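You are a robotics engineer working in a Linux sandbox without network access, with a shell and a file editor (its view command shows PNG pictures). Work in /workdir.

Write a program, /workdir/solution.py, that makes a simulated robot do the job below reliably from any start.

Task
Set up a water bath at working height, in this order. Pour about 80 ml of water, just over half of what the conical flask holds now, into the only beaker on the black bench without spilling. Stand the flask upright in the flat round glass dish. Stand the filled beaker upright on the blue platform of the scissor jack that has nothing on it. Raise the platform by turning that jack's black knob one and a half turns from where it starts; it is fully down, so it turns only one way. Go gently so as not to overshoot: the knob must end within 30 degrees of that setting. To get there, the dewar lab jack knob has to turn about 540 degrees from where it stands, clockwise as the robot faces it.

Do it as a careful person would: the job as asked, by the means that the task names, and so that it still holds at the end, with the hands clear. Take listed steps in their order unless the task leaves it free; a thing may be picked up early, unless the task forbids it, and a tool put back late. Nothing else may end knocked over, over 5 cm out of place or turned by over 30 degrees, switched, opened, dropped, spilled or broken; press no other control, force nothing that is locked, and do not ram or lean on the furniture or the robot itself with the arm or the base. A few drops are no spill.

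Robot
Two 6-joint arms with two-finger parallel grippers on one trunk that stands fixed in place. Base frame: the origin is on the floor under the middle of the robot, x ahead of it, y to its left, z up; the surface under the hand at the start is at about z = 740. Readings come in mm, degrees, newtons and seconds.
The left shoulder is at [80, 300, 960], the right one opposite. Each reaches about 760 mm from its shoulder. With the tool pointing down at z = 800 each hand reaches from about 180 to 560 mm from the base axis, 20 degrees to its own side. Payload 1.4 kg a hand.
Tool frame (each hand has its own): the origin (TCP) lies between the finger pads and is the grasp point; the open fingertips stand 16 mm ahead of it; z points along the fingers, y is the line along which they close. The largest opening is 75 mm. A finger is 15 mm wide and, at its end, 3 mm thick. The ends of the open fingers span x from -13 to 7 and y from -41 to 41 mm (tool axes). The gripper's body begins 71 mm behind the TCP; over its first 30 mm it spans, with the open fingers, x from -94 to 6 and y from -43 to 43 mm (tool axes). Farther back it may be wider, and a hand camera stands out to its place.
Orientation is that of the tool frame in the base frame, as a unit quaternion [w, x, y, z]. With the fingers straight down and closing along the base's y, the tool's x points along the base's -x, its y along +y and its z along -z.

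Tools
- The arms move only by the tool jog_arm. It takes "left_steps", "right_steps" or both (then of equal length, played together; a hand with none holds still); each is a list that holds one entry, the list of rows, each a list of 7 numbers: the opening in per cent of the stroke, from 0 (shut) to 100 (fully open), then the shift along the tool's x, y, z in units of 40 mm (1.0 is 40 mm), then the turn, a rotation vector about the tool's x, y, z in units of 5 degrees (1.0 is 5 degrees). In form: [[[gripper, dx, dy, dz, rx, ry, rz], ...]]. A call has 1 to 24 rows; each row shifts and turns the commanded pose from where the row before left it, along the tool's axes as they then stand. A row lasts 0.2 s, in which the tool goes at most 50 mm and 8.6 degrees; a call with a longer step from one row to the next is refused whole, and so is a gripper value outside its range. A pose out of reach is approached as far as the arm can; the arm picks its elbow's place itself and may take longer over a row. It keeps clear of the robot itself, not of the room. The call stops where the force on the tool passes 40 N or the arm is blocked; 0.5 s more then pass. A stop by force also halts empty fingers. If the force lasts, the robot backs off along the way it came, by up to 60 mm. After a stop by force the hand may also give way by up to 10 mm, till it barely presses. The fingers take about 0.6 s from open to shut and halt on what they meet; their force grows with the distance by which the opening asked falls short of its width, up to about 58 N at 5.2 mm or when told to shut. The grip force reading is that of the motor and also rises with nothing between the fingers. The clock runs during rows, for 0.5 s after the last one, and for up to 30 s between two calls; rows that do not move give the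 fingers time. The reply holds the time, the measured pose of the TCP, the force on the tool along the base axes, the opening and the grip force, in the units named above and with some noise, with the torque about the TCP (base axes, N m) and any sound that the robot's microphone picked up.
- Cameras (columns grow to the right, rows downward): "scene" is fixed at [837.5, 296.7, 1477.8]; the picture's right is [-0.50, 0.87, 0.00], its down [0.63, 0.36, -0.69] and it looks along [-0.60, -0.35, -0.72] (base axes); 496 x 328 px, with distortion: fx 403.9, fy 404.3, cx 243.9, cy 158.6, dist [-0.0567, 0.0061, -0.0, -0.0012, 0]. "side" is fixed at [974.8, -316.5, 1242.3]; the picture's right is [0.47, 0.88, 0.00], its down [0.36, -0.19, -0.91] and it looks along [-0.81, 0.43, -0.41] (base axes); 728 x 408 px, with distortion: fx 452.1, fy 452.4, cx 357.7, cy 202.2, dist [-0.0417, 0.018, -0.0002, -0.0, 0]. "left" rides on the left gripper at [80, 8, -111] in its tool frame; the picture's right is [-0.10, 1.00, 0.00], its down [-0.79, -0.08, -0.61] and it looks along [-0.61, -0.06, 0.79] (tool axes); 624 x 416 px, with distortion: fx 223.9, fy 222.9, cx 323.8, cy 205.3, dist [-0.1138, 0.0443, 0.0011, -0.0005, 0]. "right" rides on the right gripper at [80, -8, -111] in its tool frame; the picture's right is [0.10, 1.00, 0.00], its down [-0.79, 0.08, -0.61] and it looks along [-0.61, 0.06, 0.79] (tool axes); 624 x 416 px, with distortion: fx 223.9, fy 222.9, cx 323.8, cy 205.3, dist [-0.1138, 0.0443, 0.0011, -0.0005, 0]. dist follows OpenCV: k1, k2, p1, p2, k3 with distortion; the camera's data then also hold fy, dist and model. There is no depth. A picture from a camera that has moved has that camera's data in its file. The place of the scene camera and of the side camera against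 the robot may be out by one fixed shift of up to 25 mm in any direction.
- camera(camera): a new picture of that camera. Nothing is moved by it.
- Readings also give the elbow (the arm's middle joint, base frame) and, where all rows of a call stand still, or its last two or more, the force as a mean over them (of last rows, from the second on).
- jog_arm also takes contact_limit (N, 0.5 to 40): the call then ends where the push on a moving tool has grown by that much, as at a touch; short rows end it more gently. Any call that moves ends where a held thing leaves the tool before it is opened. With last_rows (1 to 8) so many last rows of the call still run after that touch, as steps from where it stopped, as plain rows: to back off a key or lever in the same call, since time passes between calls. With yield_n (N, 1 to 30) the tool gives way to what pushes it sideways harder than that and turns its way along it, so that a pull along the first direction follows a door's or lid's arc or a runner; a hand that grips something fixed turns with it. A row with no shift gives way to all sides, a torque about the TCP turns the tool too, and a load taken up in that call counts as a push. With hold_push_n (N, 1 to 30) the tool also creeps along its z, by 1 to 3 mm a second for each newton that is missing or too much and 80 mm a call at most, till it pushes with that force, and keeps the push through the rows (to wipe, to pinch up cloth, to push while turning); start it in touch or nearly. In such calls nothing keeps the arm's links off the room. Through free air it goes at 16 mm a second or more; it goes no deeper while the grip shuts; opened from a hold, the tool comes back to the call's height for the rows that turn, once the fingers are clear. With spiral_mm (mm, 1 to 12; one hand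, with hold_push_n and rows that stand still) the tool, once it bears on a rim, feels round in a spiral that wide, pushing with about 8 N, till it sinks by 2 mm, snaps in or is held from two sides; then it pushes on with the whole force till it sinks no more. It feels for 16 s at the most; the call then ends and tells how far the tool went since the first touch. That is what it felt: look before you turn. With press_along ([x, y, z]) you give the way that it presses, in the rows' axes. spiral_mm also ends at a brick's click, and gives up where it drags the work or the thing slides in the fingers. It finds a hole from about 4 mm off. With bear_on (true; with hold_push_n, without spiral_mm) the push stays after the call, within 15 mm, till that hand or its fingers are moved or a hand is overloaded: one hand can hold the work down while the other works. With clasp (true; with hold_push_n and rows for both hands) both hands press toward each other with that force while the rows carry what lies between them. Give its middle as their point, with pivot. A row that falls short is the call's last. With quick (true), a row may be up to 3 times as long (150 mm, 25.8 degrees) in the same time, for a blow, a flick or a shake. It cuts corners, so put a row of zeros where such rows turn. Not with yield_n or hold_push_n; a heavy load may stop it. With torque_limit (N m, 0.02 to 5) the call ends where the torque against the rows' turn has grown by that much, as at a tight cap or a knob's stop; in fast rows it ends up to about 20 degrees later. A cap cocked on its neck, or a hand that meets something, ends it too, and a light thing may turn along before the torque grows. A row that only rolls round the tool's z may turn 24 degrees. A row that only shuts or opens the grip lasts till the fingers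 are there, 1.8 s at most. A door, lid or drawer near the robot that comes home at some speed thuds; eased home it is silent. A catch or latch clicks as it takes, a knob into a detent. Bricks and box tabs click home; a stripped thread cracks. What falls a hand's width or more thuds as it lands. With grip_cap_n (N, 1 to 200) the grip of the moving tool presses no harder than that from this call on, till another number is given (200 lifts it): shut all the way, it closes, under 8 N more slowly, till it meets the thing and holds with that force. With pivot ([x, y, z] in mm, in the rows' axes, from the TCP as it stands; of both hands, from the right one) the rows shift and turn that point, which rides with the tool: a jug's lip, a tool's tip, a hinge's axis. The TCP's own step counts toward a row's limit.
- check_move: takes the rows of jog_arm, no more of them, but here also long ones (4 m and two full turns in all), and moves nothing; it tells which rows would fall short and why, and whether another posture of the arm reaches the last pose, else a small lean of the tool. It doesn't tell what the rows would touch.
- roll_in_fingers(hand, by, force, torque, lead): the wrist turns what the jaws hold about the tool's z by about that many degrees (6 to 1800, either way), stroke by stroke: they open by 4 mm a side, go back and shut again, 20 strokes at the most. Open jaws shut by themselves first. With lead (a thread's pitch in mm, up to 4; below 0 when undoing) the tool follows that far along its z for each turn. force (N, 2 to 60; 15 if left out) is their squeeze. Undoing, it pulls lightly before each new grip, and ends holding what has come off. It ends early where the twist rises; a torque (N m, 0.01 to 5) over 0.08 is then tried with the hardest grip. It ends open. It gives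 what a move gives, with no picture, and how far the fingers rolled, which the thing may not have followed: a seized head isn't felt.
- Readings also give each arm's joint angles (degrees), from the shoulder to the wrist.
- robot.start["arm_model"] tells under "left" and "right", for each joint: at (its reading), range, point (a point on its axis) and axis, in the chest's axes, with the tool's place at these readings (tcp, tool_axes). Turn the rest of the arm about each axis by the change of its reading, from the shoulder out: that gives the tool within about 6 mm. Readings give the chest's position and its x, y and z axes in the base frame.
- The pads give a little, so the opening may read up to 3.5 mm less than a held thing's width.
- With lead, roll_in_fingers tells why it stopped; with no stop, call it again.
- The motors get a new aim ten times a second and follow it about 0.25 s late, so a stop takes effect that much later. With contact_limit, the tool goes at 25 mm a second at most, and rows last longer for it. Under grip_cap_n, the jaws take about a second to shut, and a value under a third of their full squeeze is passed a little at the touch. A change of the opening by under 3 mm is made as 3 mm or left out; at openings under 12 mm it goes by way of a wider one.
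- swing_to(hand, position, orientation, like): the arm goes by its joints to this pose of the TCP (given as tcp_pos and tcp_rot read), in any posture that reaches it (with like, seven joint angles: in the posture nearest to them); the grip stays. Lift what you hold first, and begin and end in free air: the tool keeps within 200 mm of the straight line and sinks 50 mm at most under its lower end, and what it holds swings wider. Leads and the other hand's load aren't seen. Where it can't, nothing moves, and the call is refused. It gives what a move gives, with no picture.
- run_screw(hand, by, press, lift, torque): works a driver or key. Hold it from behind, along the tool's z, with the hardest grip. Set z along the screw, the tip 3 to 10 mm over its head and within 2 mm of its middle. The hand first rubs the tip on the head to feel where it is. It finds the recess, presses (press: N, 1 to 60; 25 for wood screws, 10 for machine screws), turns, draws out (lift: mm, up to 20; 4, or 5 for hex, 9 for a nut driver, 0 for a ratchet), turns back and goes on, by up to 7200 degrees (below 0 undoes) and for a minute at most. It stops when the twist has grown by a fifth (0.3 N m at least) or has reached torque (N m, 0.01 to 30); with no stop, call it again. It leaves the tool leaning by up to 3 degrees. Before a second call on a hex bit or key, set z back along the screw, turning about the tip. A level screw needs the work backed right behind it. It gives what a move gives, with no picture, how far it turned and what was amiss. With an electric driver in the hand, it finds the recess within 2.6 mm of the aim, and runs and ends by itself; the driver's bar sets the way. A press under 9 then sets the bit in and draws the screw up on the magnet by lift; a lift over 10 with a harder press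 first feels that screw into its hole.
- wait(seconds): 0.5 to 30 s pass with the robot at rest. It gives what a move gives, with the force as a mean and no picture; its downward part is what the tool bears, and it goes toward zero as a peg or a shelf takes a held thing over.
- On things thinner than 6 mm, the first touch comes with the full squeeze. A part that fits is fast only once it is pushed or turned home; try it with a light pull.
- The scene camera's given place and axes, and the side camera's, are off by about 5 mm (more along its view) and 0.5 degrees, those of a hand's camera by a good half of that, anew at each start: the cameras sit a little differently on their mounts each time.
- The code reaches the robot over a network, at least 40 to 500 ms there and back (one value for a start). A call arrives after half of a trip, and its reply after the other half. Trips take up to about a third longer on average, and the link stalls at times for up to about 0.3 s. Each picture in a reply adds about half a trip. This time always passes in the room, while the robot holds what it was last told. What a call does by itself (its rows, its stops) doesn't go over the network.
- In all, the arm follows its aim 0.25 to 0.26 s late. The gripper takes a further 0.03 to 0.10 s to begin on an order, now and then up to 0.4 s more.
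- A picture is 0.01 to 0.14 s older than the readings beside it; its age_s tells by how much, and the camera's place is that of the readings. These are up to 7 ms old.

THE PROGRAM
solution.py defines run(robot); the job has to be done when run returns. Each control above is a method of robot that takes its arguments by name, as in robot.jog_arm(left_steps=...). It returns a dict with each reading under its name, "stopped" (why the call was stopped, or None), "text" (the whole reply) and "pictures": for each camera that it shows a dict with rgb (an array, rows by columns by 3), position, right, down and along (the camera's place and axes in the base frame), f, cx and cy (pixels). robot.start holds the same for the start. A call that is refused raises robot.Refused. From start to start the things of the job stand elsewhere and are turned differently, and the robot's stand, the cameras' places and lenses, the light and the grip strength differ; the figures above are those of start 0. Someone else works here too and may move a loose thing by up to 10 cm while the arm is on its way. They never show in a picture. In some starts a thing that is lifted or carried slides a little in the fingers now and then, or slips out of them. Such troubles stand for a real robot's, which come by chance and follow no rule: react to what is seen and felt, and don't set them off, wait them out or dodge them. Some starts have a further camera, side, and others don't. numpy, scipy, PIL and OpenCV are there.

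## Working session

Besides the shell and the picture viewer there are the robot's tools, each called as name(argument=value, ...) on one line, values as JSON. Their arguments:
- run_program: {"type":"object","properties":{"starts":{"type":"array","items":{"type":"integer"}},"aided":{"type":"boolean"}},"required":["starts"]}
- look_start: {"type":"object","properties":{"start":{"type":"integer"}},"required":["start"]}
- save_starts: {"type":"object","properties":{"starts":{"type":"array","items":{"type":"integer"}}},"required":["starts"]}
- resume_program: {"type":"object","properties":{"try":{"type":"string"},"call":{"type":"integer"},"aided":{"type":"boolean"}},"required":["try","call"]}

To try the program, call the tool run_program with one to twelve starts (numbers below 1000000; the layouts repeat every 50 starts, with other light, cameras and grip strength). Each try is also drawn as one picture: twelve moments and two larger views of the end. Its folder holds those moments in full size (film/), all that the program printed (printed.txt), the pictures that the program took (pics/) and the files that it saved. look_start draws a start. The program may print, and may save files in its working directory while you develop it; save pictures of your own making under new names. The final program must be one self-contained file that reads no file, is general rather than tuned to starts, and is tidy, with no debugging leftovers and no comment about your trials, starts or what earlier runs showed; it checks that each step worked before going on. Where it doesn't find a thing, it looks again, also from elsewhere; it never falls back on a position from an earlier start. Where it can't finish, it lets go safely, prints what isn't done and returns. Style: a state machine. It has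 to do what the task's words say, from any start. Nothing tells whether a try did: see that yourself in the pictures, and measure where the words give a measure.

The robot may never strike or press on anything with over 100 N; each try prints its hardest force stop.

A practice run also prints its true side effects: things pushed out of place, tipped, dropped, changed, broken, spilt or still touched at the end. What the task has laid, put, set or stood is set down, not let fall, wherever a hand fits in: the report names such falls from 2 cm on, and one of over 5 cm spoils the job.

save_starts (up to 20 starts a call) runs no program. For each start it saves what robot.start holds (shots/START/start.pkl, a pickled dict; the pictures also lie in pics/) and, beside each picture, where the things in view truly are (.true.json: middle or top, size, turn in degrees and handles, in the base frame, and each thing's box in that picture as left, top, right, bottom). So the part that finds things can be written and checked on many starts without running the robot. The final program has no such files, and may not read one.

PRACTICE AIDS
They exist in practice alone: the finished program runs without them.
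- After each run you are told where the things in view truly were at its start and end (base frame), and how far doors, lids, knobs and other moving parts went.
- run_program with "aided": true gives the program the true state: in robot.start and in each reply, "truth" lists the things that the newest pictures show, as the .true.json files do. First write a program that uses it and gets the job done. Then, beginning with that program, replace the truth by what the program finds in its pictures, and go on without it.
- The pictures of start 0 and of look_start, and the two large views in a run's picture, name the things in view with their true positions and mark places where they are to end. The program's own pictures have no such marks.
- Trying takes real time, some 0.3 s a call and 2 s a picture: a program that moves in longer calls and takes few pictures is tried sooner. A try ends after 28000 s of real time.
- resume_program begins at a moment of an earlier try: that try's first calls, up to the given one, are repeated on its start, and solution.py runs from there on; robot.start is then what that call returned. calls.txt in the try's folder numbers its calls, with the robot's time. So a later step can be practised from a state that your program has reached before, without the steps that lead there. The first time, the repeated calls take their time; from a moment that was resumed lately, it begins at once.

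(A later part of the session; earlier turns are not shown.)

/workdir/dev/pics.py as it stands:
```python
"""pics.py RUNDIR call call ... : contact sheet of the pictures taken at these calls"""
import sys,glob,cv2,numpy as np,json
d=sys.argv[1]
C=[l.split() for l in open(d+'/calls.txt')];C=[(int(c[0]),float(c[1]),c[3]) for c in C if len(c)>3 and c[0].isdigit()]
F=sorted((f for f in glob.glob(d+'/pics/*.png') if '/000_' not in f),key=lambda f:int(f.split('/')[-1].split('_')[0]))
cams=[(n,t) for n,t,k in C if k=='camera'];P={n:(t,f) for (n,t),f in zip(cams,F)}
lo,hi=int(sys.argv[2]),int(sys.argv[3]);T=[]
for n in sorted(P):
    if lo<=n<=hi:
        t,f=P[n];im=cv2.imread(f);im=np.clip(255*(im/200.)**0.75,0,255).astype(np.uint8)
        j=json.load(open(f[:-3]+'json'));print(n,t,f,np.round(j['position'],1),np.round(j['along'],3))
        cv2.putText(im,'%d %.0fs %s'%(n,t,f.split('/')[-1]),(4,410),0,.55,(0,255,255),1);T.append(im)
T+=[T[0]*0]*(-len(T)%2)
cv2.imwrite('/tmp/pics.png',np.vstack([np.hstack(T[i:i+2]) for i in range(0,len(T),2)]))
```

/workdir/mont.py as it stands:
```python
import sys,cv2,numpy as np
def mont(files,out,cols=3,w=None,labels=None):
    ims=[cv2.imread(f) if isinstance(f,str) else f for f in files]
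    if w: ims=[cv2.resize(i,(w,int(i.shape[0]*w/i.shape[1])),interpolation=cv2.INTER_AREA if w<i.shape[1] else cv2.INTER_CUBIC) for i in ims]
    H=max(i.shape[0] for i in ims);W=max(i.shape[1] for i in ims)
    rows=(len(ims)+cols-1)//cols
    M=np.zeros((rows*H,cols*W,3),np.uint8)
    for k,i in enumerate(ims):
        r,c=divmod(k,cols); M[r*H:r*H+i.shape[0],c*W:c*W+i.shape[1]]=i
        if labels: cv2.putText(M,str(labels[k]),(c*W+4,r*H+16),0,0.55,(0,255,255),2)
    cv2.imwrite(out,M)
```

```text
truly, at the start (base frame, mm): conical flask middle [608.0, -241.0, 812.0], turned 26.0 degrees; lab beaker middle [411.0, 176.0, 787.0], turned 62.0 degrees; petri dish middle [446.0, -226.0, 747.0], turned -30.0 degrees; dewar lab jack top top [580.0, 0.0, 796.0], turned -90.0 degrees; dewar lab jack knob middle [483.0, 0.0, 768.0], turned to -0.0 degrees (shut 0.0, open 5040.0); wiping cloth middle [457.0, 478.0, 741.0], its own corners [[334.0, 604.0, 741.0], [330.0, 365.0, 741.0], [571.0, 358.0, 741.0], [576.0, 597.0, 741.0]], 100% lying open; lid middle [640.0, 360.0, 829.0], turned -90.0 degrees; silica sand jar middle [640.0, 360.0, 786.0], turned -90.0 degrees; soapy water tray middle [628.0, -400.0, 761.0], turned -90.0 degrees; lid middle [640.0, 440.0, 829.0], turned -90.0 degrees; lab thermometer middle [360.0, -550.0, 745.0], turned -90.0 degrees; silica gel jar middle [640.0, 440.0, 786.0], turned -90.0 degrees; marker pen middle [430.0, -600.0, 749.0], turned -90.0 degrees; dewar lab jack thrust collar middle [490.0, 0.0, 768.0], slid to -0.0 (shut -2.0, open 70.0); front organiser lid middle [747.0, 277.0, 896.0], turned to -0.0 degrees (shut 0.0, open 100.0); dewar lab jack lower inner arm middle [536.0, 0.0, 764.0], turned to -0.0 degrees (shut -2.0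, open 62.0)
truly, at the end (base frame, mm): conical flask middle [447.0, -225.0, 824.0], turned 25.0 degrees; lab beaker middle [578.0, -3.0, 843.0], turned 80.0 degrees; petri dish middle [447.0, -225.0, 747.0], turned -31.0 degrees; dewar lab jack top top [580.0, 0.0, 796.0], turned -90.0 degrees; dewar lab jack knob middle [483.0, 0.0, 768.0], turned to -0.0 degrees (shut 0.0, open 5040.0); lid middle [640.0, 360.0, 829.0], turned -90.0 degrees; lid middle [640.0, 440.0, 829.0], turned -90.0 degrees; wiping cloth middle [457.0, 478.0, 741.0], its own corners [[334.0, 604.0, 741.0], [330.0, 365.0, 741.0], [571.0, 358.0, 741.0], [576.0, 597.0, 741.0]], 100% lying open; silica sand jar middle [640.0, 360.0, 786.0], turned -90.0 degrees; soapy water tray middle [628.0, -400.0, 761.0], turned -90.0 degrees; front organiser lid middle [747.0, 277.0, 896.0], turned to -0.0 degrees (shut 0.0, open 100.0); silica gel jar middle [640.0, 440.0, 786.0], turned -90.0 degrees; lab thermometer middle [360.0, -550.0, 745.0], turned -90.0 degrees; marker pen middle [430.0, -600.0, 749.0], turned -90.0 degrees; slit foam collar middle [815.0, -386.0, 907.0]; second organiser lid middle [804.0, 277.0, 896.0], turned to -0.0 degrees (shut 0.0, open 100.0)
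truly, parts that move: dewar lab jack knob turns from 0 (shut) to 5040 (open) degrees: -0 at the start, -0 to -0 on the way, -0 at the end; dewar lab jack thrust collar slides from -2 (shut) to 70 (open) mm: -0 at the start, -0 to -0 on the way, -0 at the end; front organiser lid turns from 0 (shut) to 100 (open) degrees: -0 at the start, -0 to -0 on the way, -0 at the end; dewar lab jack lower inner arm turns from -2 (shut) to 62 (open) degrees: -0 at the start, -0 to -0 on the way, -0 at the end; dewar lab jack upper inner arm turns from -2 (shut) to 62 (open) degrees: -0 at the start, -0 to -0 on the way, -0 at the end; dewar lab jack platform slides from 0 (shut) to 126 (open) mm: -0 at the start, -0 to -0 on the way, -0 at the end; dewar lab jack upper outer arm turns from -2 (shut) to 62 (open) degrees: -0 at the start, -0 to -0 on the way, -0 at the end; dewar lab jack lower outer arm turns from -2 (shut) to 62 (open) degrees: -0 at the start, -0 to -0 on the way, -0 at the end
  beaker taken 69.7 12.8 N; ml 78

start 213: the program ran to its end; ended at 414 s after 344 calls; force stops 0; side effects: none; picture: runs/084_start213/film.png
truly, at the start (base frame, mm): conical flask middle [586.0, -129.0, 812.0], turned 77.0 degrees; lab beaker middle [493.0, 279.0, 787.0], turned -26.0 degrees; petri dish middle [455.0, -320.0, 747.0], turned -112.0 degrees; dewar lab jack top top [580.0, 50.0, 796.0], turned -90.0 degrees; dewar lab jack knob middle [483.0, 50.0, 768.0], turned to -0.0 degrees (shut 0.0, open 5040.0); lab thermometer middle [360.0, -500.0, 745.0], turned -90.0 degrees; soapy water tray middle [628.0, -350.0, 761.0], turned -90.0 degrees; lid middle [640.0, 410.0, 829.0], turned -90.0 degrees; wiping cloth middle [457.0, 528.0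, 741.0], its own corners [[334.0, 654.0, 741.0], [330.0, 415.0, 741.0], [571.0, 408.0, 741.0], [576.0, 647.0, 741.0]], 100% lying open; silica sand jar middle [640.0, 410.0, 786.0], turned -90.0 degrees; marker pen middle [430.0, -550.0, 749.0], turned -90.0 degrees; dewar lab jack thrust collar middle [490.0, 50.0, 768.0], slid to -0.0 (shut -2.0, open 70.0); dewar lab jack lower inner arm middle [536.0, 50.0, 764.0], turned to -0.0 degrees (shut -2.0, open 62.0); dewar lab jack upper inner arm middle [548.0, 50.0, 779.0], turned to -0.0 degrees (shut -2.0, open 62.0); dewar lab jack platform middle [580.0, 50.0, 793.0], slid to -0.0 (shut 0.0, open 126.0); silica gel jar middle [640.0, 490.0, 786.0], turned -90.0 degrees
truly, at the end (base frame, mm): conical flask middle [456.0, -324.0, 824.0], turned 55.0 degrees; lab beaker middle [579.0, 50.0, 843.0], turned -49.0 degrees; petri dish middle [456.0, -323.0, 747.0], turned -113.0 degrees; dewar lab jack top top [580.0, 50.0, 796.0], turned -90.0 degrees; dewar lab jack knob middle [483.0, 50.0, 768.0], turned to -0.0 degrees (shut 0.0, open 5040.0); lid middle [640.0, 410.0, 829.0], turned -90.0 degrees; lab thermometer middle [360.0, -500.0, 745.0], turned -90.0 degrees; front organiser lid middle [747.0, 327.0, 896.0], turned to -0.0 degrees (shut 0.0, open 100.0); silica sand jar middle [640.0, 410.0, 786.0], turned -90.0 degrees; wiping cloth middle [457.0, 528.0, 741.0], its own corners [[334.0, 654.0, 741.0], [330.0, 415.0, 741.0], [571.0, 408.0, 741.0], [576.0, 647.0, 741.0]], 100% lying open; marker pen middle [430.0, -550.0, 749.0], turned -90.0 degrees; soapy water tray middle [628.0, -350.0, 761.0], turned -90.0 degrees; centring ring middle [746.0, 327.0, 832.0], turned -10.0 degrees; centring ring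 middle [744.0, 275.0, 832.0], turned 30.0 degrees; second organiser lid middle [804.0, 327.0, 896.0], turned to -0.0 degrees (shut 0.0, open 100.0); slit foam collar middle [815.0, -336.0, 907.0]
truly, parts that move: dewar lab jack knob turns from 0 (shut) to 5040 (open) degrees: -0 at the start, -0 to -0 on the way, -0 at the end; dewar lab jack thrust collar slides from -2 (shut) to 70 (open) mm: -0 at the start, -0 to -0 on the way, -0 at the end; dewar lab jack lower inner arm turns from -2 (shut) to 62 (open) degrees: -0 at the start, -0 to -0 on the way, -0 at the end; dewar lab jack upper inner arm turns from -2 (shut) to 62 (open) degrees: -0 at the start, -0 to -0 on the way, -0 at the end; dewar lab jack platform slides from 0 (shut) to 126 (open) mm: -0 at the start, -0 to -0 on the way, -0 at the end; front organiser lid turns from 0 (shut) to 100 (open) degrees: -0 at the start, -0 to -0 on the way, -0 at the end; dewar lab jack upper outer arm turns from -2 (shut) to 62 (open) degrees: -0 at the start, -0 to -0 on the way, -0 at the end; dewar lab jack lower outer arm turns from -2 (shut) to 62 (open) degrees: -0 at the start, -0 to -0 on the way, -0 at the end
  beaker taken 69.0 12.4 N; ml 0
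  beaker taken 69.0 12.0 N; ml 80

start 219: the program ran to its end; ended at 445 s after 355 calls; force stops 0; side effects: none; picture: runs/084_start219/film.png
truly, at the start (base frame, mm): conical flask middle [456.0, -299.0, 812.0], turned 32.0 degrees; lab beaker middle [644.0, 164.0, 787.0], turned -80.0 degrees; petri dish middle [340.0, -161.0, 747.0], turned 81.0 degrees; dewar lab jack top top [587.0, -163.0, 796.0], turned -135.0 degrees; dewar lab jack knob middle [518.0, -94.0, 768.0], turned to -0.0 degrees (shut 0.0, open 5040.0); soapy water tray middle [338.0, -479.0, 761.0], turned -135.0 degrees; dewar lab jack platform middle [587.0, -163.0, 793.0], slid to -0.0 (shut 0.0, open 126.0); dewar lab jack upper inner arm middle [565.0, -140.0, 779.0], turned to -0.0 degrees (shut -2.0, open 62.0); dewar lab jack lower inner arm middle [556.0, -132.0, 764.0], turned to -0.0 degrees (shut -2.0, open 62.0); dewar lab jack upper outer arm middle [609.0, -185.0, 779.0], turned to -0.0 degrees (shut -2.0, open 62.0); dewar lab jack thrust collar middle [524.0, -99.0, 768.0], slid to -0.0 (shut -2.0, open 70.0); dewar lab jack lower outer arm middle [618.0, -193.0, 764.0], turned to -0.0 degrees (shut -2.0, open 62.0); dewar lab jack middle [587.0, -163.0, 748.0], turned -135.0 degrees; ultrasonic cleaner start key middle [538.0, -528.0, 815.0], slid to -0.0 (shut 0.0, open 2.0); foam pad middle [480.0, -599.0, 882.0]; slit foam collar middle [480.0, -602.0, 907.0]
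truly, at the end (base frame, mm): conical flask middle [340.0, -156.0, 824.0], turned 63.0 degrees; lab beaker middle [573.0, -149.0, 843.0], turned -112.0 degrees; petri dish middle [340.0, -156.0, 747.0], turned 79.0 degrees; dewar lab jack top top [587.0, -163.0, 796.0], turned -135.0 degrees; dewar lab jack knob middle [518.0, -94.0, 768.0], turned to -0.0 degrees (shut 0.0, open 5040.0); slit foam collar middle [480.0, -602.0, 907.0]; foam pad middle [480.0, -599.0, 882.0]; ultrasonic cleaner lid middle [471.0, -606.0, 867.0], turned to -0.0 degrees (shut 0.0, open 100.0); ultrasonic cleaner start key middle [538.0, -528.0, 815.0], slid to -0.0 (shut 0.0, open 2.0); soapy water tray middle [338.0, -479.0, 761.0], turned -135.0 degrees; dewar lab jack platform middle [587.0, -163.0, 793.0], slid to -0.0 (shut 0.0, open 126.0); dewar lab jack upper outer arm middle [609.0, -185.0, 779.0], turned to -0.0 degrees (shut -2.0, open 62.0); ultrasonic cleaner middle [479.0, -612.0, 802.0], turned -136.0 degrees; dewar lab jack lower outer arm middle [618.0, -193.0, 764.0], turned to -0.0 degrees (shut -2.0, open 62.0); dewar lab jack lower inner arm middle [556.0, -132.0, 764.0], turned to -0.0 degrees (shut -2.0, open 62.0); spare lead plug middle [584.0, -524.0, 748.0], turned -135.0 degrees
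truly, parts that move: dewar lab jack knob turns from 0 (shut) to 5040 (open) degrees: -0 at the start, -0 to -0 on the way, -0 at the end; dewar lab jack platform slides from 0 (shut) to 126 (open) mm: -0 at the start, -0 to -0 on the way, -0 at the end; dewar lab jack upper inner arm turns from -2 (shut) to 62 (open) degrees: -0 at the start, -0 to -0 on the way, -0 at the end; dewar lab jack lower inner arm turns from -2 (shut) to 62 (open) degrees: -0 at the start, -0 to -0 on the way, -0 at the end; dewar lab jack upper outer arm turns from -2 (shut) to 62 (open) degrees: -0 at the start, -0 to -0 on the way, -0 at the end; dewar lab jack thrust collar slides from -2 (shut) to 70 (open) mm: -0 at the start, -0 to -0 on the way, -0 at the end; dewar lab jack lower outer arm turns from -2 (shut) to 62 (open) degrees: -0 at the start, -0 to -0 on the way, -0 at the end; ultrasonic cleaner start key slides from 0 (shut) to 2 (open) mm: -0 at the start, -0 to -0 on the way, -0 at the end
  beaker taken 68.6 13.8 N; ml 0
  beaker taken 69.1 13.2 N; ml 80

start 229: the program ran to its end; ended at 449 s after 368 calls; force stops 0; side effects: none; picture: runs/084_start229/film.png
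truly, at the start (base frame, mm): conical flask middle [540.0, -258.0, 812.0], turned 168.0 degrees; lab beaker middle [338.0, 156.0, 787.0], turned -34.0 degrees; petri dish middle [347.0, -156.0, 747.0], turned 133.0 degrees; dewar lab jack top top [530.0, 0.0, 796.0], turned -90.0 degrees; dewar lab jack knob middle [433.0, 0.0, 768.0], turned to -0.0 degrees (shut 0.0, open 5040.0); lid middle [590.0, 360.0, 829.0], turned -90.0 degrees; silica sand jar middle [590.0, 360.0, 786.0], turned -90.0 degrees; wiping cloth middle [407.0, 478.0, 741.0], its own corners [[284.0, 604.0, 741.0], [280.0, 365.0, 741.0], [521.0, 358.0, 741.0], [526.0, 597.0, 741.0]], 100% lying open; soapy water tray middle [578.0, -400.0, 761.0], turned -90.0 degrees; silica gel jar middle [590.0, 440.0, 786.0], turned -90.0 degrees; front organiser lid middle [697.0, 277.0, 896.0], turned to -0.0 degrees (shut 0.0, open 100.0); lab thermometer middle [310.0, -550.0, 745.0], turned -90.0 degrees; dewar lab jack thrust collar middle [440.0, 0.0, 768.0], slid to -0.0 (shut -2.0, open 70.0); marker pen middle [380.0, -600.0, 749.0], turned -90.0 degrees; dewar lab jack upper inner arm middle [498.0, 0.0, 779.0], turned to -0.0 degrees (shut -2.0, open 62.0); dewar lab jack lower inner arm middle [486.0, 0.0, 764.0], turned to -0.0 degrees (shut -2.0, open 62.0)
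truly, at the end (base frame, mm): conical flask middle [345.0, -157.0, 824.0], turned -167.0 degrees; lab beaker middle [532.0, -1.0, 843.0], turned 12.0 degrees; petri dish middle [345.0, -157.0, 747.0], turned 129.0 degrees; dewar lab jack top top [530.0, 0.0, 796.0], turned -90.0 degrees; dewar lab jack knob middle [433.0, 0.0, 768.0], turned to -0.0 degrees (shut 0.0, open 5040.0); lid middle [590.0, 360.0, 829.0], turned -90.0 degrees; front organiser lid middle [697.0, 277.0, 896.0], turned to -0.0 degrees (shut 0.0, open 100.0); silica sand jar middle [590.0, 360.0, 786.0], turned -90.0 degrees; wiping cloth middle [407.0, 478.0, 741.0], its own corners [[284.0, 604.0, 741.0], [280.0, 365.0, 741.0], [521.0, 358.0, 741.0], [526.0, 597.0, 741.0]], 100% lying open; soapy water tray middle [578.0, -400.0, 761.0], turned -90.0 degrees; second organiser lid middle [754.0, 277.0, 896.0], turned to -0.0 degrees (shut 0.0, open 100.0); slit foam collar middle [765.0, -386.0, 907.0]; foam pad middle [762.0, -384.0, 882.0]; lab thermometer middle [310.0, -550.0, 745.0], turned -90.0 degrees; ultrasonic cleaner lid middle [762.0, -396.0, 867.0], turned to -0.0 degrees (shut 0.0, open 100.0); marker pen middle [380.0, -600.0, 749.0], turned -90.0 degrees
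truly, parts that move: dewar lab jack knob turns from 0 (shut) to 5040 (open) degrees: -0 at the start, -0 to -0 on the way, -0 at the end; front organiser lid turns from 0 (shut) to 100 (open) degrees: -0 at the start, -0 to -0 on the way, -0 at the end; dewar lab jack thrust collar slides from -2 (shut) to 70 (open) mm: -0 at the start, -0 to -0 on the way, -0 at the end; dewar lab jack upper inner arm turns from -2 (shut) to 62 (open) degrees: -0 at the start, -0 to -0 on the way, -0 at the end; dewar lab jack lower inner arm turns from -2 (shut) to 62 (open) degrees: -0 at the start, -0 to -0 on the way, -0 at the end; second organiser lid turns from 0 (shut) to 100 (open) degrees: -0 at the start, -0 to -0 on the way, -0 at the end; dewar lab jack platform slides from 0 (shut) to 126 (open) mm: -0 at the start, -0 to -0 on the way, -0 at the end; dewar lab jack upper outer arm turns from -2 (shut) to 62 (open) degrees: -0 at the start, -0 to -0 on the way, -0 at the end
  beaker taken 69.6 13.9 N; ml 84
Trouble: the beaker has slid in the fingers
  beaker taken 67.5 12.8 N; ml 84

start 233: the program ran to its end; ended at 485 s after 332 calls; force stops 0; side effects: none; picture: runs/084_start233/film.png
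truly, at the start (base frame, mm): conical flask middle [572.0, -223.0, 812.0], turned 100.0 degrees; lab beaker middle [523.0, 170.0, 787.0], turned -107.0 degrees; petri dish middle [448.0, -360.0, 747.0], turned -29.0 degrees; dewar lab jack top top [530.0, 0.0, 796.0], turned -90.0 degrees; dewar lab jack knob middle [433.0, 0.0, 768.0], turned to -0.0 degrees (shut 0.0, open 5040.0); lid middle [590.0, 360.0, 829.0], turned -90.0 degrees; silica sand jar middle [590.0, 360.0, 786.0], turned -90.0 degrees; wiping cloth middle [407.0, 478.0, 741.0], its own corners [[284.0, 604.0, 741.0], [280.0, 365.0, 741.0], [521.0, 358.0, 741.0], [526.0, 597.0, 741.0]], 100% lying open; lid middle [590.0, 440.0, 829.0], turned -90.0 degrees; soapy water tray middle [578.0, -400.0, 761.0], turned -90.0 degrees; silica gel jar middle [590.0, 440.0, 786.0], turned -90.0 degrees; front organiser lid middle [697.0, 277.0, 896.0], turned to -0.0 degrees (shut 0.0, open 100.0); lab thermometer middle [310.0, -550.0, 745.0], turned -90.0 degrees; dewar lab jack thrust collar middle [440.0, 0.0, 768.0], slid to -0.0 (shut -2.0, open 70.0); marker pen middle [380.0, -600.0, 749.0], turned -90.0 degrees; dewar lab jack lower inner arm middle [486.0, 0.0, 764.0], turned to -0.0 degrees (shut -2.0, open 62.0)
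truly, at the end (base frame, mm): conical flask middle [450.0, -362.0, 824.0], turned 86.0 degrees; lab beaker middle [530.0, -2.0, 843.0], turned -117.0 degrees; petri dish middle [450.0, -362.0, 747.0], turned -33.0 degrees; dewar lab jack top top [530.0, 0.0, 796.0], turned -90.0 degrees; dewar lab jack knob middle [433.0, 0.0, 768.0], turned to -0.0 degrees (shut 0.0, open 5040.0); lid middle [590.0, 360.0, 829.0], turned -90.0 degrees; lid middle [590.0, 440.0, 829.0], turned -90.0 degrees; front organiser lid middle [697.0, 277.0, 896.0], turned to -0.0 degrees (shut 0.0, open 100.0); silica sand jar middle [590.0, 360.0, 786.0], turned -90.0 degrees; silica gel jar middle [590.0, 440.0, 786.0], turned -90.0 degrees; wiping cloth middle [407.0, 478.0, 741.0], its own corners [[284.0, 604.0, 741.0], [280.0, 365.0, 741.0], [521.0, 358.0, 741.0], [526.0, 597.0, 741.0]], 100% lying open; soapy water tray middle [578.0, -400.0, 761.0], turned -90.0 degrees; second organiser lid middle [754.0, 277.0, 896.0], turned to -0.0 degrees (shut 0.0, open 100.0); slit foam collar middle [765.0, -386.0, 907.0]; foam pad middle [762.0, -384.0, 882.0]; lab thermometer middle [310.0, -550.0, 745.0], turned -90.0 degrees
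truly, parts that move: dewar lab jack knob turns from 0 (shut) to 5040 (open) degrees: -0 at the start, -0 to -0 on the way, -0 at the end; front organiser lid turns from 0 (shut) to 100 (open) degrees: -0 at the start, -0 to -0 on the way, -0 at the end; dewar lab jack thrust collar slides from -2 (shut) to 70 (open) mm: -0 at the start, -0 to -0 on the way, -0 at the end; dewar lab jack lower inner arm turns from -2 (shut) to 62 (open) degrees: -0 at the start, -0 to -0 on the way, -0 at the end; second organiser lid turns from 0 (shut) to 100 (open) degrees: -0 at the start, -0 to -0 on the way, -0 at the end; dewar lab jack platform slides from 0 (shut) to 126 (open) mm: -0 at the start, -0 to -0 on the way, -0 at the end; dewar lab jack upper outer arm turns from -2 (shut) to 62 (open) degrees: -0 at the start, -0 to -0 on the way, -0 at the end; dewar lab jack lower outer arm turns from -2 (shut) to 62 (open) degrees: -0 at the start, -0 to -0 on the way, -0 at the end
  beaker taken 70.6 14.0 N; ml 0
  beaker taken 70.8 13.2 N; ml 78

start 248: the program ran to its end; ended at 846 s after 568 calls; force stops 0; side effects: beaker a tipped; spilled 81 ml or g; something was spilt; picture: runs/084_start248/film.png
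truly, at the start (base frame, mm): conical flask middle [546.0, -164.0, 812.0], turned -168.0 degrees; lab beaker middle [353.0, 279.0, 787.0], turned 29.0 degrees; petri dish middle [351.0, -273.0, 747.0], turned 79.0 degrees; dewar lab jack top top [530.0, 0.0, 796.0], turned -90.0 degrees; dewar lab jack knob middle [433.0, 0.0, 768.0], turned to -0.0 degrees (shut 0.0, open 5040.0); lid middle [590.0, 360.0, 829.0], turned -90.0 degrees; silica sand jar middle [590.0, 360.0, 786.0], turned -90.0 degrees; wiping cloth middle [407.0, 478.0, 741.0], its own corners [[284.0, 604.0, 741.0], [280.0, 365.0, 741.0], [521.0, 358.0, 741.0], [526.0, 597.0, 741.0]], 100% lying open; soapy water tray middle [578.0, -400.0, 761.0], turned -90.0 degrees; lid middle [590.0, 440.0, 829.0], turned -90.0 degrees; silica gel jar middle [590.0, 440.0, 786.0], turned -90.0 degrees; front organiser lid middle [697.0, 277.0, 896.0], turned to -0.0 degrees (shut 0.0, open 100.0); lab thermometer middle [310.0, -550.0, 745.0], turned -90.0 degrees; dewar lab jack thrust collar middle [440.0, 0.0, 768.0], slid to -0.0 (shut -2.0, open 70.0); marker pen middle [380.0, -600.0, 749.0], turned -90.0 degrees; dewar lab jack upper inner arm middle [498.0, 0.0, 779.0], turned to -0.0 degrees (shut -2.0, open 62.0)
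truly, at the end (base frame, mm): conical flask middle [352.0, -274.0, 824.0], turned 169.0 degrees; lab beaker middle [411.0, 144.0, 773.0], turned 80.0 degrees; petri dish middle [352.0, -274.0, 747.0], turned 77.0 degrees; dewar lab jack top top [530.0, 0.0, 796.0], turned -90.0 degrees; dewar lab jack knob middle [433.0, 0.0, 768.0], turned to -0.0 degrees (shut 0.0, open 5040.0); lid middle [590.0, 360.0, 829.0], turned -90.0 degrees; lid middle [590.0, 440.0, 829.0], turned -90.0 degrees; front organiser lid middle [697.0, 277.0, 896.0], turned to -0.0 degrees (shut 0.0, open 100.0); silica sand jar middle [590.0, 360.0, 786.0], turned -90.0 degrees; silica gel jar middle [590.0, 440.0, 786.0], turned -90.0 degrees; wiping cloth middle [407.0, 478.0, 741.0], its own corners [[284.0, 604.0, 741.0], [280.0, 365.0, 741.0], [521.0, 358.0, 741.0], [526.0, 597.0, 741.0]], 100% lying open; soapy water tray middle [578.0, -400.0, 761.0], turned -90.0 degrees; second organiser lid middle [754.0, 277.0, 896.0], turned to -0.0 degrees (shut 0.0, open 100.0); slit foam collar middle [765.0, -386.0, 907.0]; foam pad middle [762.0, -384.0, 882.0]; lab thermometer middle [310.0, -550.0, 745.0], turned -90.0 degrees
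truly, parts that move: dewar lab jack knob turns from 0 (shut) to 5040 (open) degrees: -0 at the start, -0 to -0 on the way, -0 at the end; front organiser lid turns from 0 (shut) to 100 (open) degrees: -0 at the start, -0 to -0 on the way, -0 at the end; dewar lab jack thrust collar slides from -2 (shut) to 70 (open) mm: -0 at the start, -0 to -0 on the way, -0 at the end; dewar lab jack upper inner arm turns from -2 (shut) to 62 (open) degrees: -0 at the start, -0 to -0 on the way, -0 at the end; second organiser lid turns from 0 (shut) to 100 (open) degrees: -0 at the start, -0 to -0 on the way, -0 at the end; dewar lab jack platform slides from 0 (shut) to 126 (open) mm: -0 at the start, -0 to -0 on the way, -0 at the end; dewar lab jack lower inner arm turns from -2 (shut) to 62 (open) degrees: -0 at the start, -0 to -0 on the way, -0 at the end; dewar lab jack upper outer arm turns from -2 (shut) to 62 (open) degrees: -0 at the start, -0 to -0 on the way, -0 at the end
  beaker taken 70.2 12.2 N; ml 84
Trouble: the beaker has slipped out
  out: beaker foot [470. 143. 817.] ml 84
Trouble: the left arm was stopped: stopped in row 3 (left hand): the held thing left the tool; the commanded pose is now the measured one
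Trouble: not found: the beaker
Trouble: not found: the beaker
Trouble: not found: the beaker
Trouble: not found: the beaker
Not done: standing the beaker on the jack

start 258: the program ran to its end; ended at 492 s after 397 calls; force stops 0; side effects: none; picture: runs/084_start258/film.png
truly, at the start (base frame, mm): conical flask middle [636.0, -239.0, 812.0], turned 84.0 degrees; lab beaker middle [450.0, 273.0, 787.0], turned -84.0 degrees; petri dish middle [382.0, -312.0, 747.0], turned 124.0 degrees; dewar lab jack top top [580.0, 0.0, 796.0], turned -90.0 degrees; dewar lab jack knob middle [483.0, 0.0, 768.0], turned to -0.0 degrees (shut 0.0, open 5040.0); wiping cloth middle [457.0, 478.0, 741.0], its own corners [[334.0, 604.0, 741.0], [330.0, 365.0, 741.0], [571.0, 358.0, 741.0], [576.0, 597.0, 741.0]], 100% lying open; lid middle [640.0, 360.0, 829.0], turned -90.0 degrees; silica sand jar middle [640.0, 360.0, 786.0], turned -90.0 degrees; soapy water tray middle [628.0, -400.0, 761.0], turned -90.0 degrees; lid middle [640.0, 440.0, 829.0], turned -90.0 degrees; lab thermometer middle [360.0, -550.0, 745.0], turned -90.0 degrees; silica gel jar middle [640.0, 440.0, 786.0], turned -90.0 degrees; marker pen middle [430.0, -600.0, 749.0], turned -90.0 degrees; dewar lab jack thrust collar middle [490.0, 0.0, 768.0], slid to -0.0 (shut -2.0, open 70.0); front organiser lid middle [747.0, 277.0, 896.0], turned to -0.0 degrees (shut 0.0, open 100.0); dewar lab jack lower inner arm middle [536.0, 0.0, 764.0], turned to -0.0 degrees (shut -2.0, open 62.0)
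truly, at the end (base frame, mm): conical flask middle [385.0, -314.0, 824.0], turned 73.0 degrees; lab beaker middle [580.0, 0.0, 843.0], turned -78.0 degrees; petri dish middle [385.0, -314.0, 747.0], turned 124.0 degrees; dewar lab jack top top [580.0, 0.0, 796.0], turned -90.0 degrees; dewar lab jack knob middle [483.0, 0.0, 768.0], turned to -0.0 degrees (shut 0.0, open 5040.0); lid middle [640.0, 360.0, 829.0], turned -90.0 degrees; lid middle [640.0, 440.0, 829.0], turned -90.0 degrees; wiping cloth middle [457.0, 478.0, 741.0], its own corners [[334.0, 604.0, 741.0], [330.0, 365.0, 741.0], [571.0, 358.0, 741.0], [576.0, 597.0, 741.0]], 100% lying open; silica sand jar middle [640.0, 360.0, 786.0], turned -90.0 degrees; front organiser lid middle [747.0, 277.0, 896.0], turned to -0.0 degrees (shut 0.0, open 100.0); silica gel jar middle [640.0, 440.0, 786.0], turned -90.0 degrees; soapy water tray middle [628.0, -400.0, 761.0], turned -90.0 degrees; lab thermometer middle [360.0, -550.0, 745.0], turned -90.0 degrees; marker pen middle [430.0, -600.0, 749.0], turned -90.0 degrees; slit foam collar middle [815.0, -386.0, 907.0]; second organiser lid middle [804.0, 277.0, 896.0], turned to -0.0 degrees (shut 0.0, open 100.0)
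truly, parts that move: dewar lab jack knob turns from 0 (shut) to 5040 (open) degrees: -0 at the start, -0 to -0 on the way, -0 at the end; dewar lab jack thrust collar slides from -2 (shut) to 70 (open) mm: -0 at the start, -0 to -0 on the way, -0 at the end; front organiser lid turns from 0 (shut) to 100 (open) degrees: -0 at the start, -0 to -0 on the way, -0 at the end; dewar lab jack lower inner arm turns from -2 (shut) to 62 (open) degrees: -0 at the start, -0 to -0 on the way, -0 at the end; dewar lab jack upper inner arm turns from -2 (shut) to 62 (open) degrees: -0 at the start, -0 to -0 on the way, -0 at the end; dewar lab jack platform slides from 0 (shut) to 126 (open) mm: -0 at the start, -0 to -0 on the way, -0 at the end; dewar lab jack upper outer arm turns from -2 (shut) to 62 (open) degrees: -0 at the start, -0 to -0 on the way, -0 at the end; dewar lab jack lower outer arm turns from -2 (shut) to 62 (open) degrees: -0 at the start, -0 to -0 on the way, -0 at the end
  beaker taken 68.6 14.6 N; ml 0
  out: flask foot [ 643. -241.  788.] ml 0
Trouble: the right arm was stopped: stopped in row 7 (right hand): the held thing left the tool; the commanded pose is now the measured one
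  beaker taken 68.6 13.7 N; ml 83

start 259: the program ran to its end; ended at 318 s after 225 calls; force stops 0; side effects: flask is still touched; picture: runs/084_start259/film.png
truly, at the start (base frame, mm): conical flask middle [627.0, -212.0, 812.0], turned 88.0 degrees; lab beaker middle [416.0, 193.0, 787.0], turned 73.0 degrees; petri dish middle [522.0, -310.0, 747.0], turned -172.0 degrees; dewar lab jack top top [580.0, 0.0, 796.0], turned -90.0 degrees; dewar lab jack knob middle [483.0, 0.0, 768.0], turned to -0.0 degrees (shut 0.0, open 5040.0); wiping cloth middle [457.0, 478.0, 741.0], its own corners [[334.0, 604.0, 741.0], [330.0, 365.0, 741.0], [571.0, 358.0, 741.0], [576.0, 597.0, 741.0]], 100% lying open; lid middle [640.0, 360.0, 829.0], turned -90.0 degrees; silica sand jar middle [640.0, 360.0, 786.0], turned -90.0 degrees; lid middle [640.0, 440.0, 829.0], turned -90.0 degrees; soapy water tray middle [628.0, -400.0, 761.0], turned -90.0 degrees; lab thermometer middle [360.0, -550.0, 745.0], turned -90.0 degrees; silica gel jar middle [640.0, 440.0, 786.0], turned -90.0 degrees; marker pen middle [430.0, -600.0, 749.0], turned -90.0 degrees; dewar lab jack thrust collar middle [490.0, 0.0, 768.0], slid to -0.0 (shut -2.0, open 70.0); front organiser lid middle [747.0, 277.0, 896.0], turned to -0.0 degrees (shut 0.0, open 100.0); dewar lab jack lower inner arm middle [536.0, 0.0, 764.0], turned to -0.0 degrees (shut -2.0, open 62.0)
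truly, at the end (base frame, mm): conical flask middle [628.0, -221.0, 820.0], turned 84.0 degrees; lab beaker middle [416.0, 193.0, 787.0], turned 73.0 degrees; petri dish middle [522.0, -310.0, 747.0], turned -172.0 degrees; dewar lab jack top top [580.0, 0.0, 796.0], turned -90.0 degrees; dewar lab jack knob middle [483.0, 0.0, 768.0], turned to -0.0 degrees (shut 0.0, open 5040.0); ultrasonic cleaner start key middle [804.0, -293.0, 815.0], slid to -0.0 (shut 0.0, open 2.0); soapy water tray middle [628.0, -400.0, 761.0], turned -90.0 degrees; dewar lab jack platform middle [580.0, 0.0, 793.0], slid to -0.0 (shut 0.0, open 126.0); dewar lab jack upper outer arm middle [612.0, 0.0, 779.0], turned to -0.0 degrees (shut -2.0, open 62.0); foam pad middle [812.0, -384.0, 882.0]; dewar lab jack lower outer arm middle [624.0, 0.0, 764.0], turned to -0.0 degrees (shut -2.0, open 62.0); slit foam collar middle [815.0, -386.0, 907.0]; ultrasonic cleaner lid middle [812.0, -396.0, 867.0], turned to -0.0 degrees (shut 0.0, open 100.0); dewar lab jack upper inner arm middle [548.0, 0.0, 779.0], turned to -0.0 degrees (shut -2.0, open 62.0); spare lead plug middle [834.0, -258.0, 748.0], turned -90.0 degrees; method sheet middle [834.0, -146.0, 740.0], its own corners [[707.0, -53.0, 740.0], [705.0, -235.0, 740.0], [962.0, -239.0, 740.0], [964.0, -57.0, 740.0]], 100% lying open
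truly, parts that move: dewar lab jack knob turns from 0 (shut) to 5040 (open) degrees: -0 at the start, -0 to -0 on the way, -0 at the end; dewar lab jack thrust collar slides from -2 (shut) to 70 (open) mm: -0 at the start, -0 to -0 on the way, -0 at the end; front organiser lid turns from 0 (shut) to 100 (open) degrees: -0 at the start, -0 to -0 on the way, -0 at the end; dewar lab jack lower inner arm turns from -2 (shut) to 62 (open) degrees: -0 at the start, -0 to -0 on the way, -0 at the end; dewar lab jack upper inner arm turns from -2 (shut) to 62 (open) degrees: -0 at the start, -0 to -0 on the way, -0 at the end; dewar lab jack platform slides from 0 (shut) to 126 (open) mm: -0 at the start, -0 to -0 on the way, -0 at the end; dewar lab jack upper outer arm turns from -2 (shut) to 62 (open) degrees: -0 at the start, -0 to -0 on the way, -0 at the end; dewar lab jack lower outer arm turns from -2 (shut) to 62 (open) degrees: -0 at the start, -0 to -0 on the way, -0 at the end
Trouble: the flask has slid in the fingers
Trouble: the flask cannot be set down there
Trouble: the flask cannot be set down there
Trouble: the flask cannot be set down there
Trouble: the flask cannot be set down there
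Trouble: the flask cannot be set down there
Trouble: the flask cannot be set down there
Not done: standing the flask in the dish
Not done: standing the beaker on the jack

start 164: the program ran to its end; ended at 480 s after 365 calls; force stops 0; side effects: none; picture: runs/084_start164/film.png
truly, at the start (base frame, mm): conical flask middle [611.0, -181.0, 812.0], turned 119.0 degrees; lab beaker middle [377.0, 164.0, 787.0], turned -134.0 degrees; petri dish middle [421.0, -295.0, 747.0], turned -109.0 degrees; dewar lab jack top top [580.0, 0.0, 796.0], turned -90.0 degrees; dewar lab jack knob middle [483.0, 0.0, 768.0], turned to -0.0 degrees (shut 0.0, open 5040.0); wiping cloth middle [457.0, 478.0, 741.0], its own corners [[334.0, 604.0, 741.0], [330.0, 365.0, 741.0], [571.0, 358.0, 741.0], [576.0, 597.0, 741.0]], 100% lying open; lid middle [640.0, 360.0, 829.0], turned -90.0 degrees; silica sand jar middle [640.0, 360.0, 786.0], turned -90.0 degrees; soapy water tray middle [628.0, -400.0, 761.0], turned -90.0 degrees; lab thermometer middle [360.0, -550.0, 745.0], turned -90.0 degrees; silica gel jar middle [640.0, 440.0, 786.0], turned -90.0 degrees; marker pen middle [430.0, -600.0, 749.0], turned -90.0 degrees; dewar lab jack thrust collar middle [490.0, 0.0, 768.0], slid to -0.0 (shut -2.0, open 70.0); front organiser lid middle [747.0, 277.0, 896.0], turned to -0.0 degrees (shut 0.0, open 100.0); dewar lab jack lower inner arm middle [536.0, 0.0, 764.0], turned to -0.0 degrees (shut -2.0, open 62.0); dewar lab jack upper inner arm middle [548.0, 0.0, 779.0], turned to -0.0 degrees (shut -2.0, open 62.0)
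truly, at the end (base frame, mm): conical flask middle [421.0, -297.0, 824.0], turned 105.0 degrees; lab beaker middle [582.0, -6.0, 843.0], turned -104.0 degrees; petri dish middle [421.0, -297.0, 747.0], turned -110.0 degrees; dewar lab jack top top [580.0, 0.0, 796.0], turned -90.0 degrees; dewar lab jack knob middle [483.0, 0.0, 768.0], turned to -0.0 degrees (shut 0.0, open 5040.0); lid middle [640.0, 360.0, 829.0], turned -90.0 degrees; wiping cloth middle [457.0, 478.0, 741.0], its own corners [[334.0, 604.0, 741.0], [330.0, 365.0, 741.0], [571.0, 358.0, 741.0], [576.0, 597.0, 741.0]], 100% lying open; silica sand jar middle [640.0, 360.0, 786.0], turned -90.0 degrees; front organiser lid middle [747.0, 277.0, 896.0], turned to -0.0 degrees (shut 0.0, open 100.0); soapy water tray middle [628.0, -400.0, 761.0], turned -90.0 degrees; lab thermometer middle [360.0, -550.0, 745.0], turned -90.0 degrees; marker pen middle [430.0, -600.0, 749.0], turned -90.0 degrees; second organiser lid middle [804.0, 277.0, 896.0], turned to -0.0 degrees (shut 0.0, open 100.0); slit foam collar middle [815.0, -386.0, 907.0]; foam pad middle [812.0, -384.0, 882.0]
truly, parts that move: dewar lab jack knob turns from 0 (shut) to 5040 (open) degrees: -0 at the start, -0 to -0 on the way, -0 at the end; dewar lab jack thrust collar slides from -2 (shut) to 70 (open) mm: -0 at the start, -0 to -0 on the way, -0 at the end; front organiser lid turns from 0 (shut) to 100 (open) degrees: -0 at the start, -0 to -0 on the way, -0 at the end; dewar lab jack lower inner arm turns from -2 (shut) to 62 (open) degrees: -0 at the start, -0 to -0 on the way, -0 at the end; dewar lab jack upper inner arm turns from -2 (shut) to 62 (open) degrees: -0 at the start, -0 to -0 on the way, -0 at the end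; dewar lab jack platform slides from 0 (shut) to 126 (open) mm: -0 at the start, -0 to -0 on the way, -0 at the end; dewar lab jack upper outer arm turns from -2 (shut) to 62 (open) degrees: -0 at the start, -0 to -0 on the way, -0 at the end; dewar lab jack lower outer arm turns from -2 (shut) to 62 (open) degrees: -0 at the start, -0 to -0 on the way, -0 at the end
Trouble: the flask has slid in the fingers
  out: flask foot [ 589. -219.  770.] ml 78
Trouble: the right arm was stopped: stopped in row 3 (right hand): the held thing left the tool; the commanded pose is now the measured one
  beaker taken 69.5 12.1 N; ml 78
```

```bash
cd /workdir && cp dev/final_d.py solution.py
tail -32 runs/084_start259/calls.txt | tr '\n' ';'; echo; python3 dev/pics.py runs/084_start259 196 225 | cut -c1-120
```

```text
194 280.9 s jog_arm;195 281.1 s camera;196 282.4 s jog_arm;197 283.4 s jog_arm;198 283.6 s camera;199 285.9 s jog_arm;200 286.9 s jog_arm;201 287.1 s camera;202 289.3 s jog_arm;203 290.4 s jog_arm;204 291.4 s jog_arm;205 293.9 s jog_arm;206 295.0 s jog_arm;207 296.1 s jog_arm;208 297.5 s jog_arm;209 299.2 s jog_arm;210 301.3 s jog_arm;211 302.4 s jog_arm;212 302.6 s camera;213 304.4 s jog_arm;214 305.5 s jog_arm;215 306.6 s jog_arm;216 307.7 s jog_arm;217 308.8 s jog_arm;218 309.9 s jog_arm;219 310.9 s jog_arm;220 312.1 s jog_arm;221 313.1 s jog_arm;222 314.2 s jog_arm;223 315.3 s jog_arm;224 316.4 s jog_arm;225 317.5 s jog_arm;
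198 283.6 runs/084_start259/pics/233_right.png [ 483.6 -244.2  984.3] [ 0.855  0.194 -0.481]
201 287.1 runs/084_start259/pics/236_right.png [ 497.2 -242.1  964.3] [ 0.853  0.194 -0.485]
212 302.6 runs/084_start259/pics/248_right.png [ 516.6 -239.1  928. ] [ 0.922  0.21  -0.325]
```

View /tmp/pics.png

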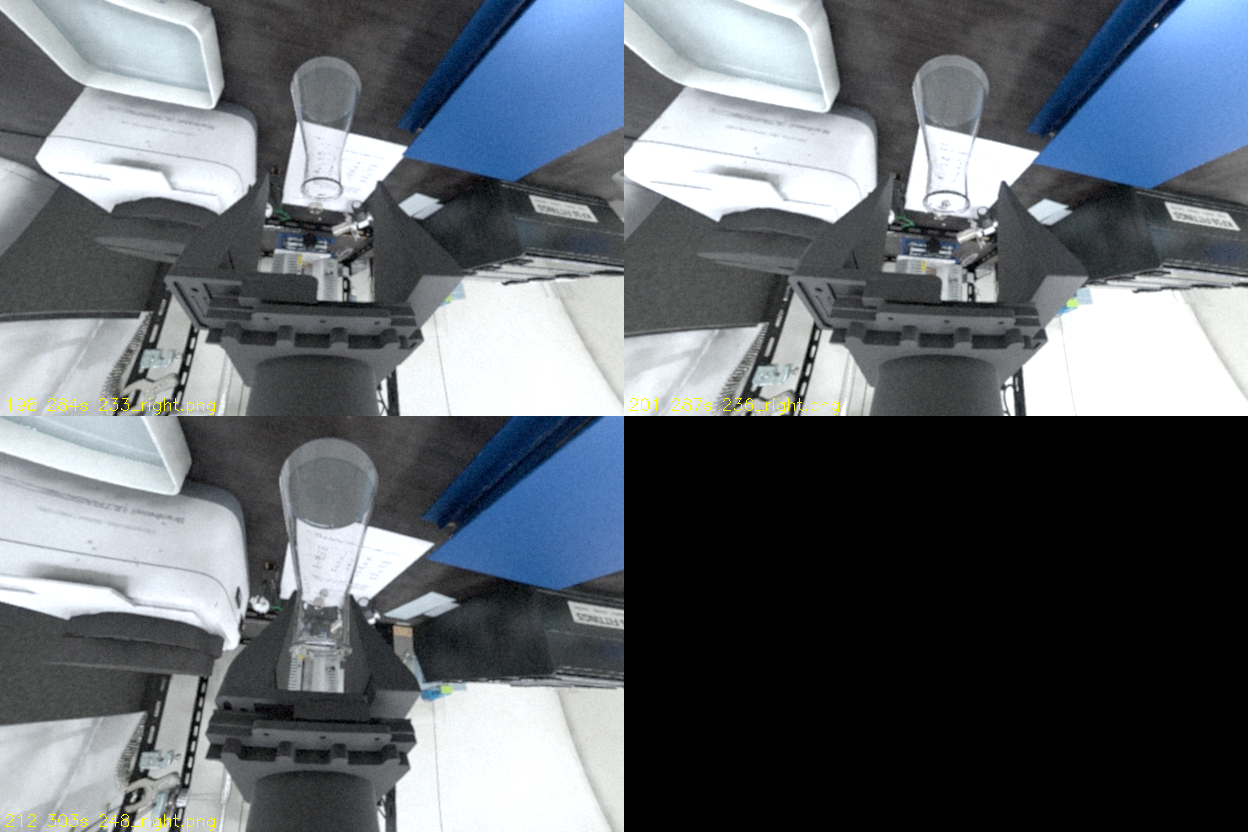

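```bash
cd /workdir && sed -n 60,100p dev/dry.py; cat dev/dry_extra.py; cat dev/load.py | head -20
```

```text
        c=c[(d>50)&(d<100)&(g>t.radius+jitter)&(j.to_own(c)[:,0]>BENCH_EDGE+t.radius-20)]
        if jitter<0:
            t=(BEAKER,DISH)[-jitter-1];c=plan_grid(W['at'][t],100,3,BENCH).reshape(-1,3);d=np.linalg.norm(c-W['at'][t],axis=1)
            g=real_gap(j.to_own(c),35 if t is BEAKER else 44,[(j.to_own(p),o.radius) for o,p in W['at'].items() if o is not t])
            c=c[(d>40)&(d<100)&(g>4)&(g<14)&(j.to_own(c)[:,0]>BENCH_EDGE+t.radius+15)]
        if len(c): W['at'][t]=c[rng.integers(len(c))];W['note'].append((t.name,j.to_own(W['at'][t])[:2].round().tolist()))
        job.places={}
    for h in SIDE: job.calibration.errors[h][:6]=rng.normal(0,1,6)*Calibration.SPREAD[:6]*(seed>0)
    state=job.prepare;t0=time.time();seq=[]
    try:
        while state and len(seq)<35: W['state']=state.__name__;seq.append(W['state']);state=state()
        r='ok' if state is None else 'LOOP'
    except Trouble as e: r='FAIL %s: %s @%s'%(W['state'],e,'/'.join(f.name for f in traceback.extract_tb(e.__traceback__)[2:]))
    return '%d %s t=%.0f cpu=%.0f looks=%d ml=%.0f moves=%s %s %s'%(s,r,W['t'],time.time()-t0,W['looks'],W['ml'],W.get('n_beaker',0),W['min'],W['note']+[W.get('kv')])
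if __name__=='__main__':
    from multiprocessing import Pool
    S=eval(sys.argv[1]);jit=int(sys.argv[2]) if len(sys.argv)>2 else 0;seed=int(sys.argv[3]) if len(sys.argv)>3 else 0
    with Pool(2) as p:
        R=p.starmap(dry,[(s,jit,seed) for s in S],1)
    import re
    for r in R:
        if len(S)<6 or ' ok ' not in r or min(map(int,re.findall(r"\((-?\d+), '",r)))<0: print(r)
    print('ok',sum(' ok ' in r for r in R),'of',len(R),'moved',[r.split()[0] for r in R if 'moves=1' not in r],'knob views',sorted(int(a) for r in R for a in re.findall(r"t', (\d+)\)\]",r)),'cpu max',max(int(re.search('cpu=(\\d+)',r)[1]) for r in R),'t max',max(int(re.search(' t=(\\d+)',r)[1]) for r in R))
LevelGauge.__init__=lambda s,v,p,d:None
LevelGauge.millilitres=lambda s,v:W['ml']
def fit_in_hand(thing,view,tool,grasp,*a): return 1.,grasp
Glass.fit_lean=lambda s,v,p:(1.1,p,np.zeros(3))
def touch_down(s,hand,place,az,n=8):
    a=s.arms[hand];a.move(holding(place,az,a.grasp),3);return place[2]
Hands.touch_down=touch_down
def lobe_phase(view,jack,h):
    W['kv']=(view.name,int(np.arccos(unit(jack.to_base([KNOB_FACE,0,h])-view.p)@jack.R[:,0])/DEG));return W['job'].turned%(360/7),1.
if os.environ.get('LEAN'):
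    def fit_lean(s,v,p):
        W['nl']=W.get('nl',0)+1
        return 1.1,p,(12*heading(np.random.uniform(0,360)) if W['nl']<3 else np.zeros(3))
    Glass.fit_lean=fit_lean
    _cf=Job.check_flask
    def check_flask(s):
        try: return _cf(s)
        except Trouble: return s.recover
    Job.check_flask=check_flask
Glass.hide_in=lambda *a:None
Arm.regain_step=lambda s:None
def real_gap(own,r,others):
    p=np.c_[own[:,:2],np.full(len(own),760)]
    g=[box_gap(p,(*-PLATE_HALF,0),(*PLATE_HALF,900)),box_gap(p,(-133,-27,0),(0,27,900)),box_gap(p,(138,130,0),(900,900,900)),
       post_gap(p,np.array([60,360]),30,900),post_gap(p,np.array([60,440]),30,900),box_gap(p,(4,-470,0),(92,-330,900)),box_gap(p,(120,-900,0),(900,-285,900)),
       p[:,0]-BENCH_EDGE+10]+[post_gap(p,o,ro,900) for o,ro in others]
    return np.min(g,0)-r
Rig.jack_has_moved=lambda s,h:False
import sys,pickle,json,glob,os,time
sys.path.insert(0,'/workdir')
from mont import mont
for f in sorted(glob.glob('/workdir/src/p*.py')): exec(compile(open(f).read(),f,'exec'))
np.set_printoptions(precision=2,suppress=True,linewidth=170)
def start_truth(s):
    T={}
    for f in glob.glob(f'/workdir/shots/{s%50}/pics/*.true.json'):
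        for t in json.load(open(f))['things']: T.setdefault(t['name'],t)
    return T
def bgr(v,g=.7): return (255*(v.rgb[:,:,::-1]/255.)**g).astype(np.uint8)
def logs(run):
    if isinstance(run,int): run=os.path.basename(glob.glob(f'/workdir/runs/{run:03d}_*')[0])
    D=pickle.load(open(f'/workdir/runs/{run}/log.pkl','rb'))
    L=D if isinstance(D,list) else D['views']
    for l in L:
        v=View.__new__(View);v.__dict__.update(l['v']);l['v']=v
        if v.rgb.ndim<3: v.rgb=cv2.imdecode(v.rgb,1);v.free=np.unpackbits(v.free).reshape(v.rgb.shape[:2])>0
    if isinstance(D,list): return L
    D['jack']=Jack(*D['jack']);D['start']=int(run.split('start')[1]);return D
```

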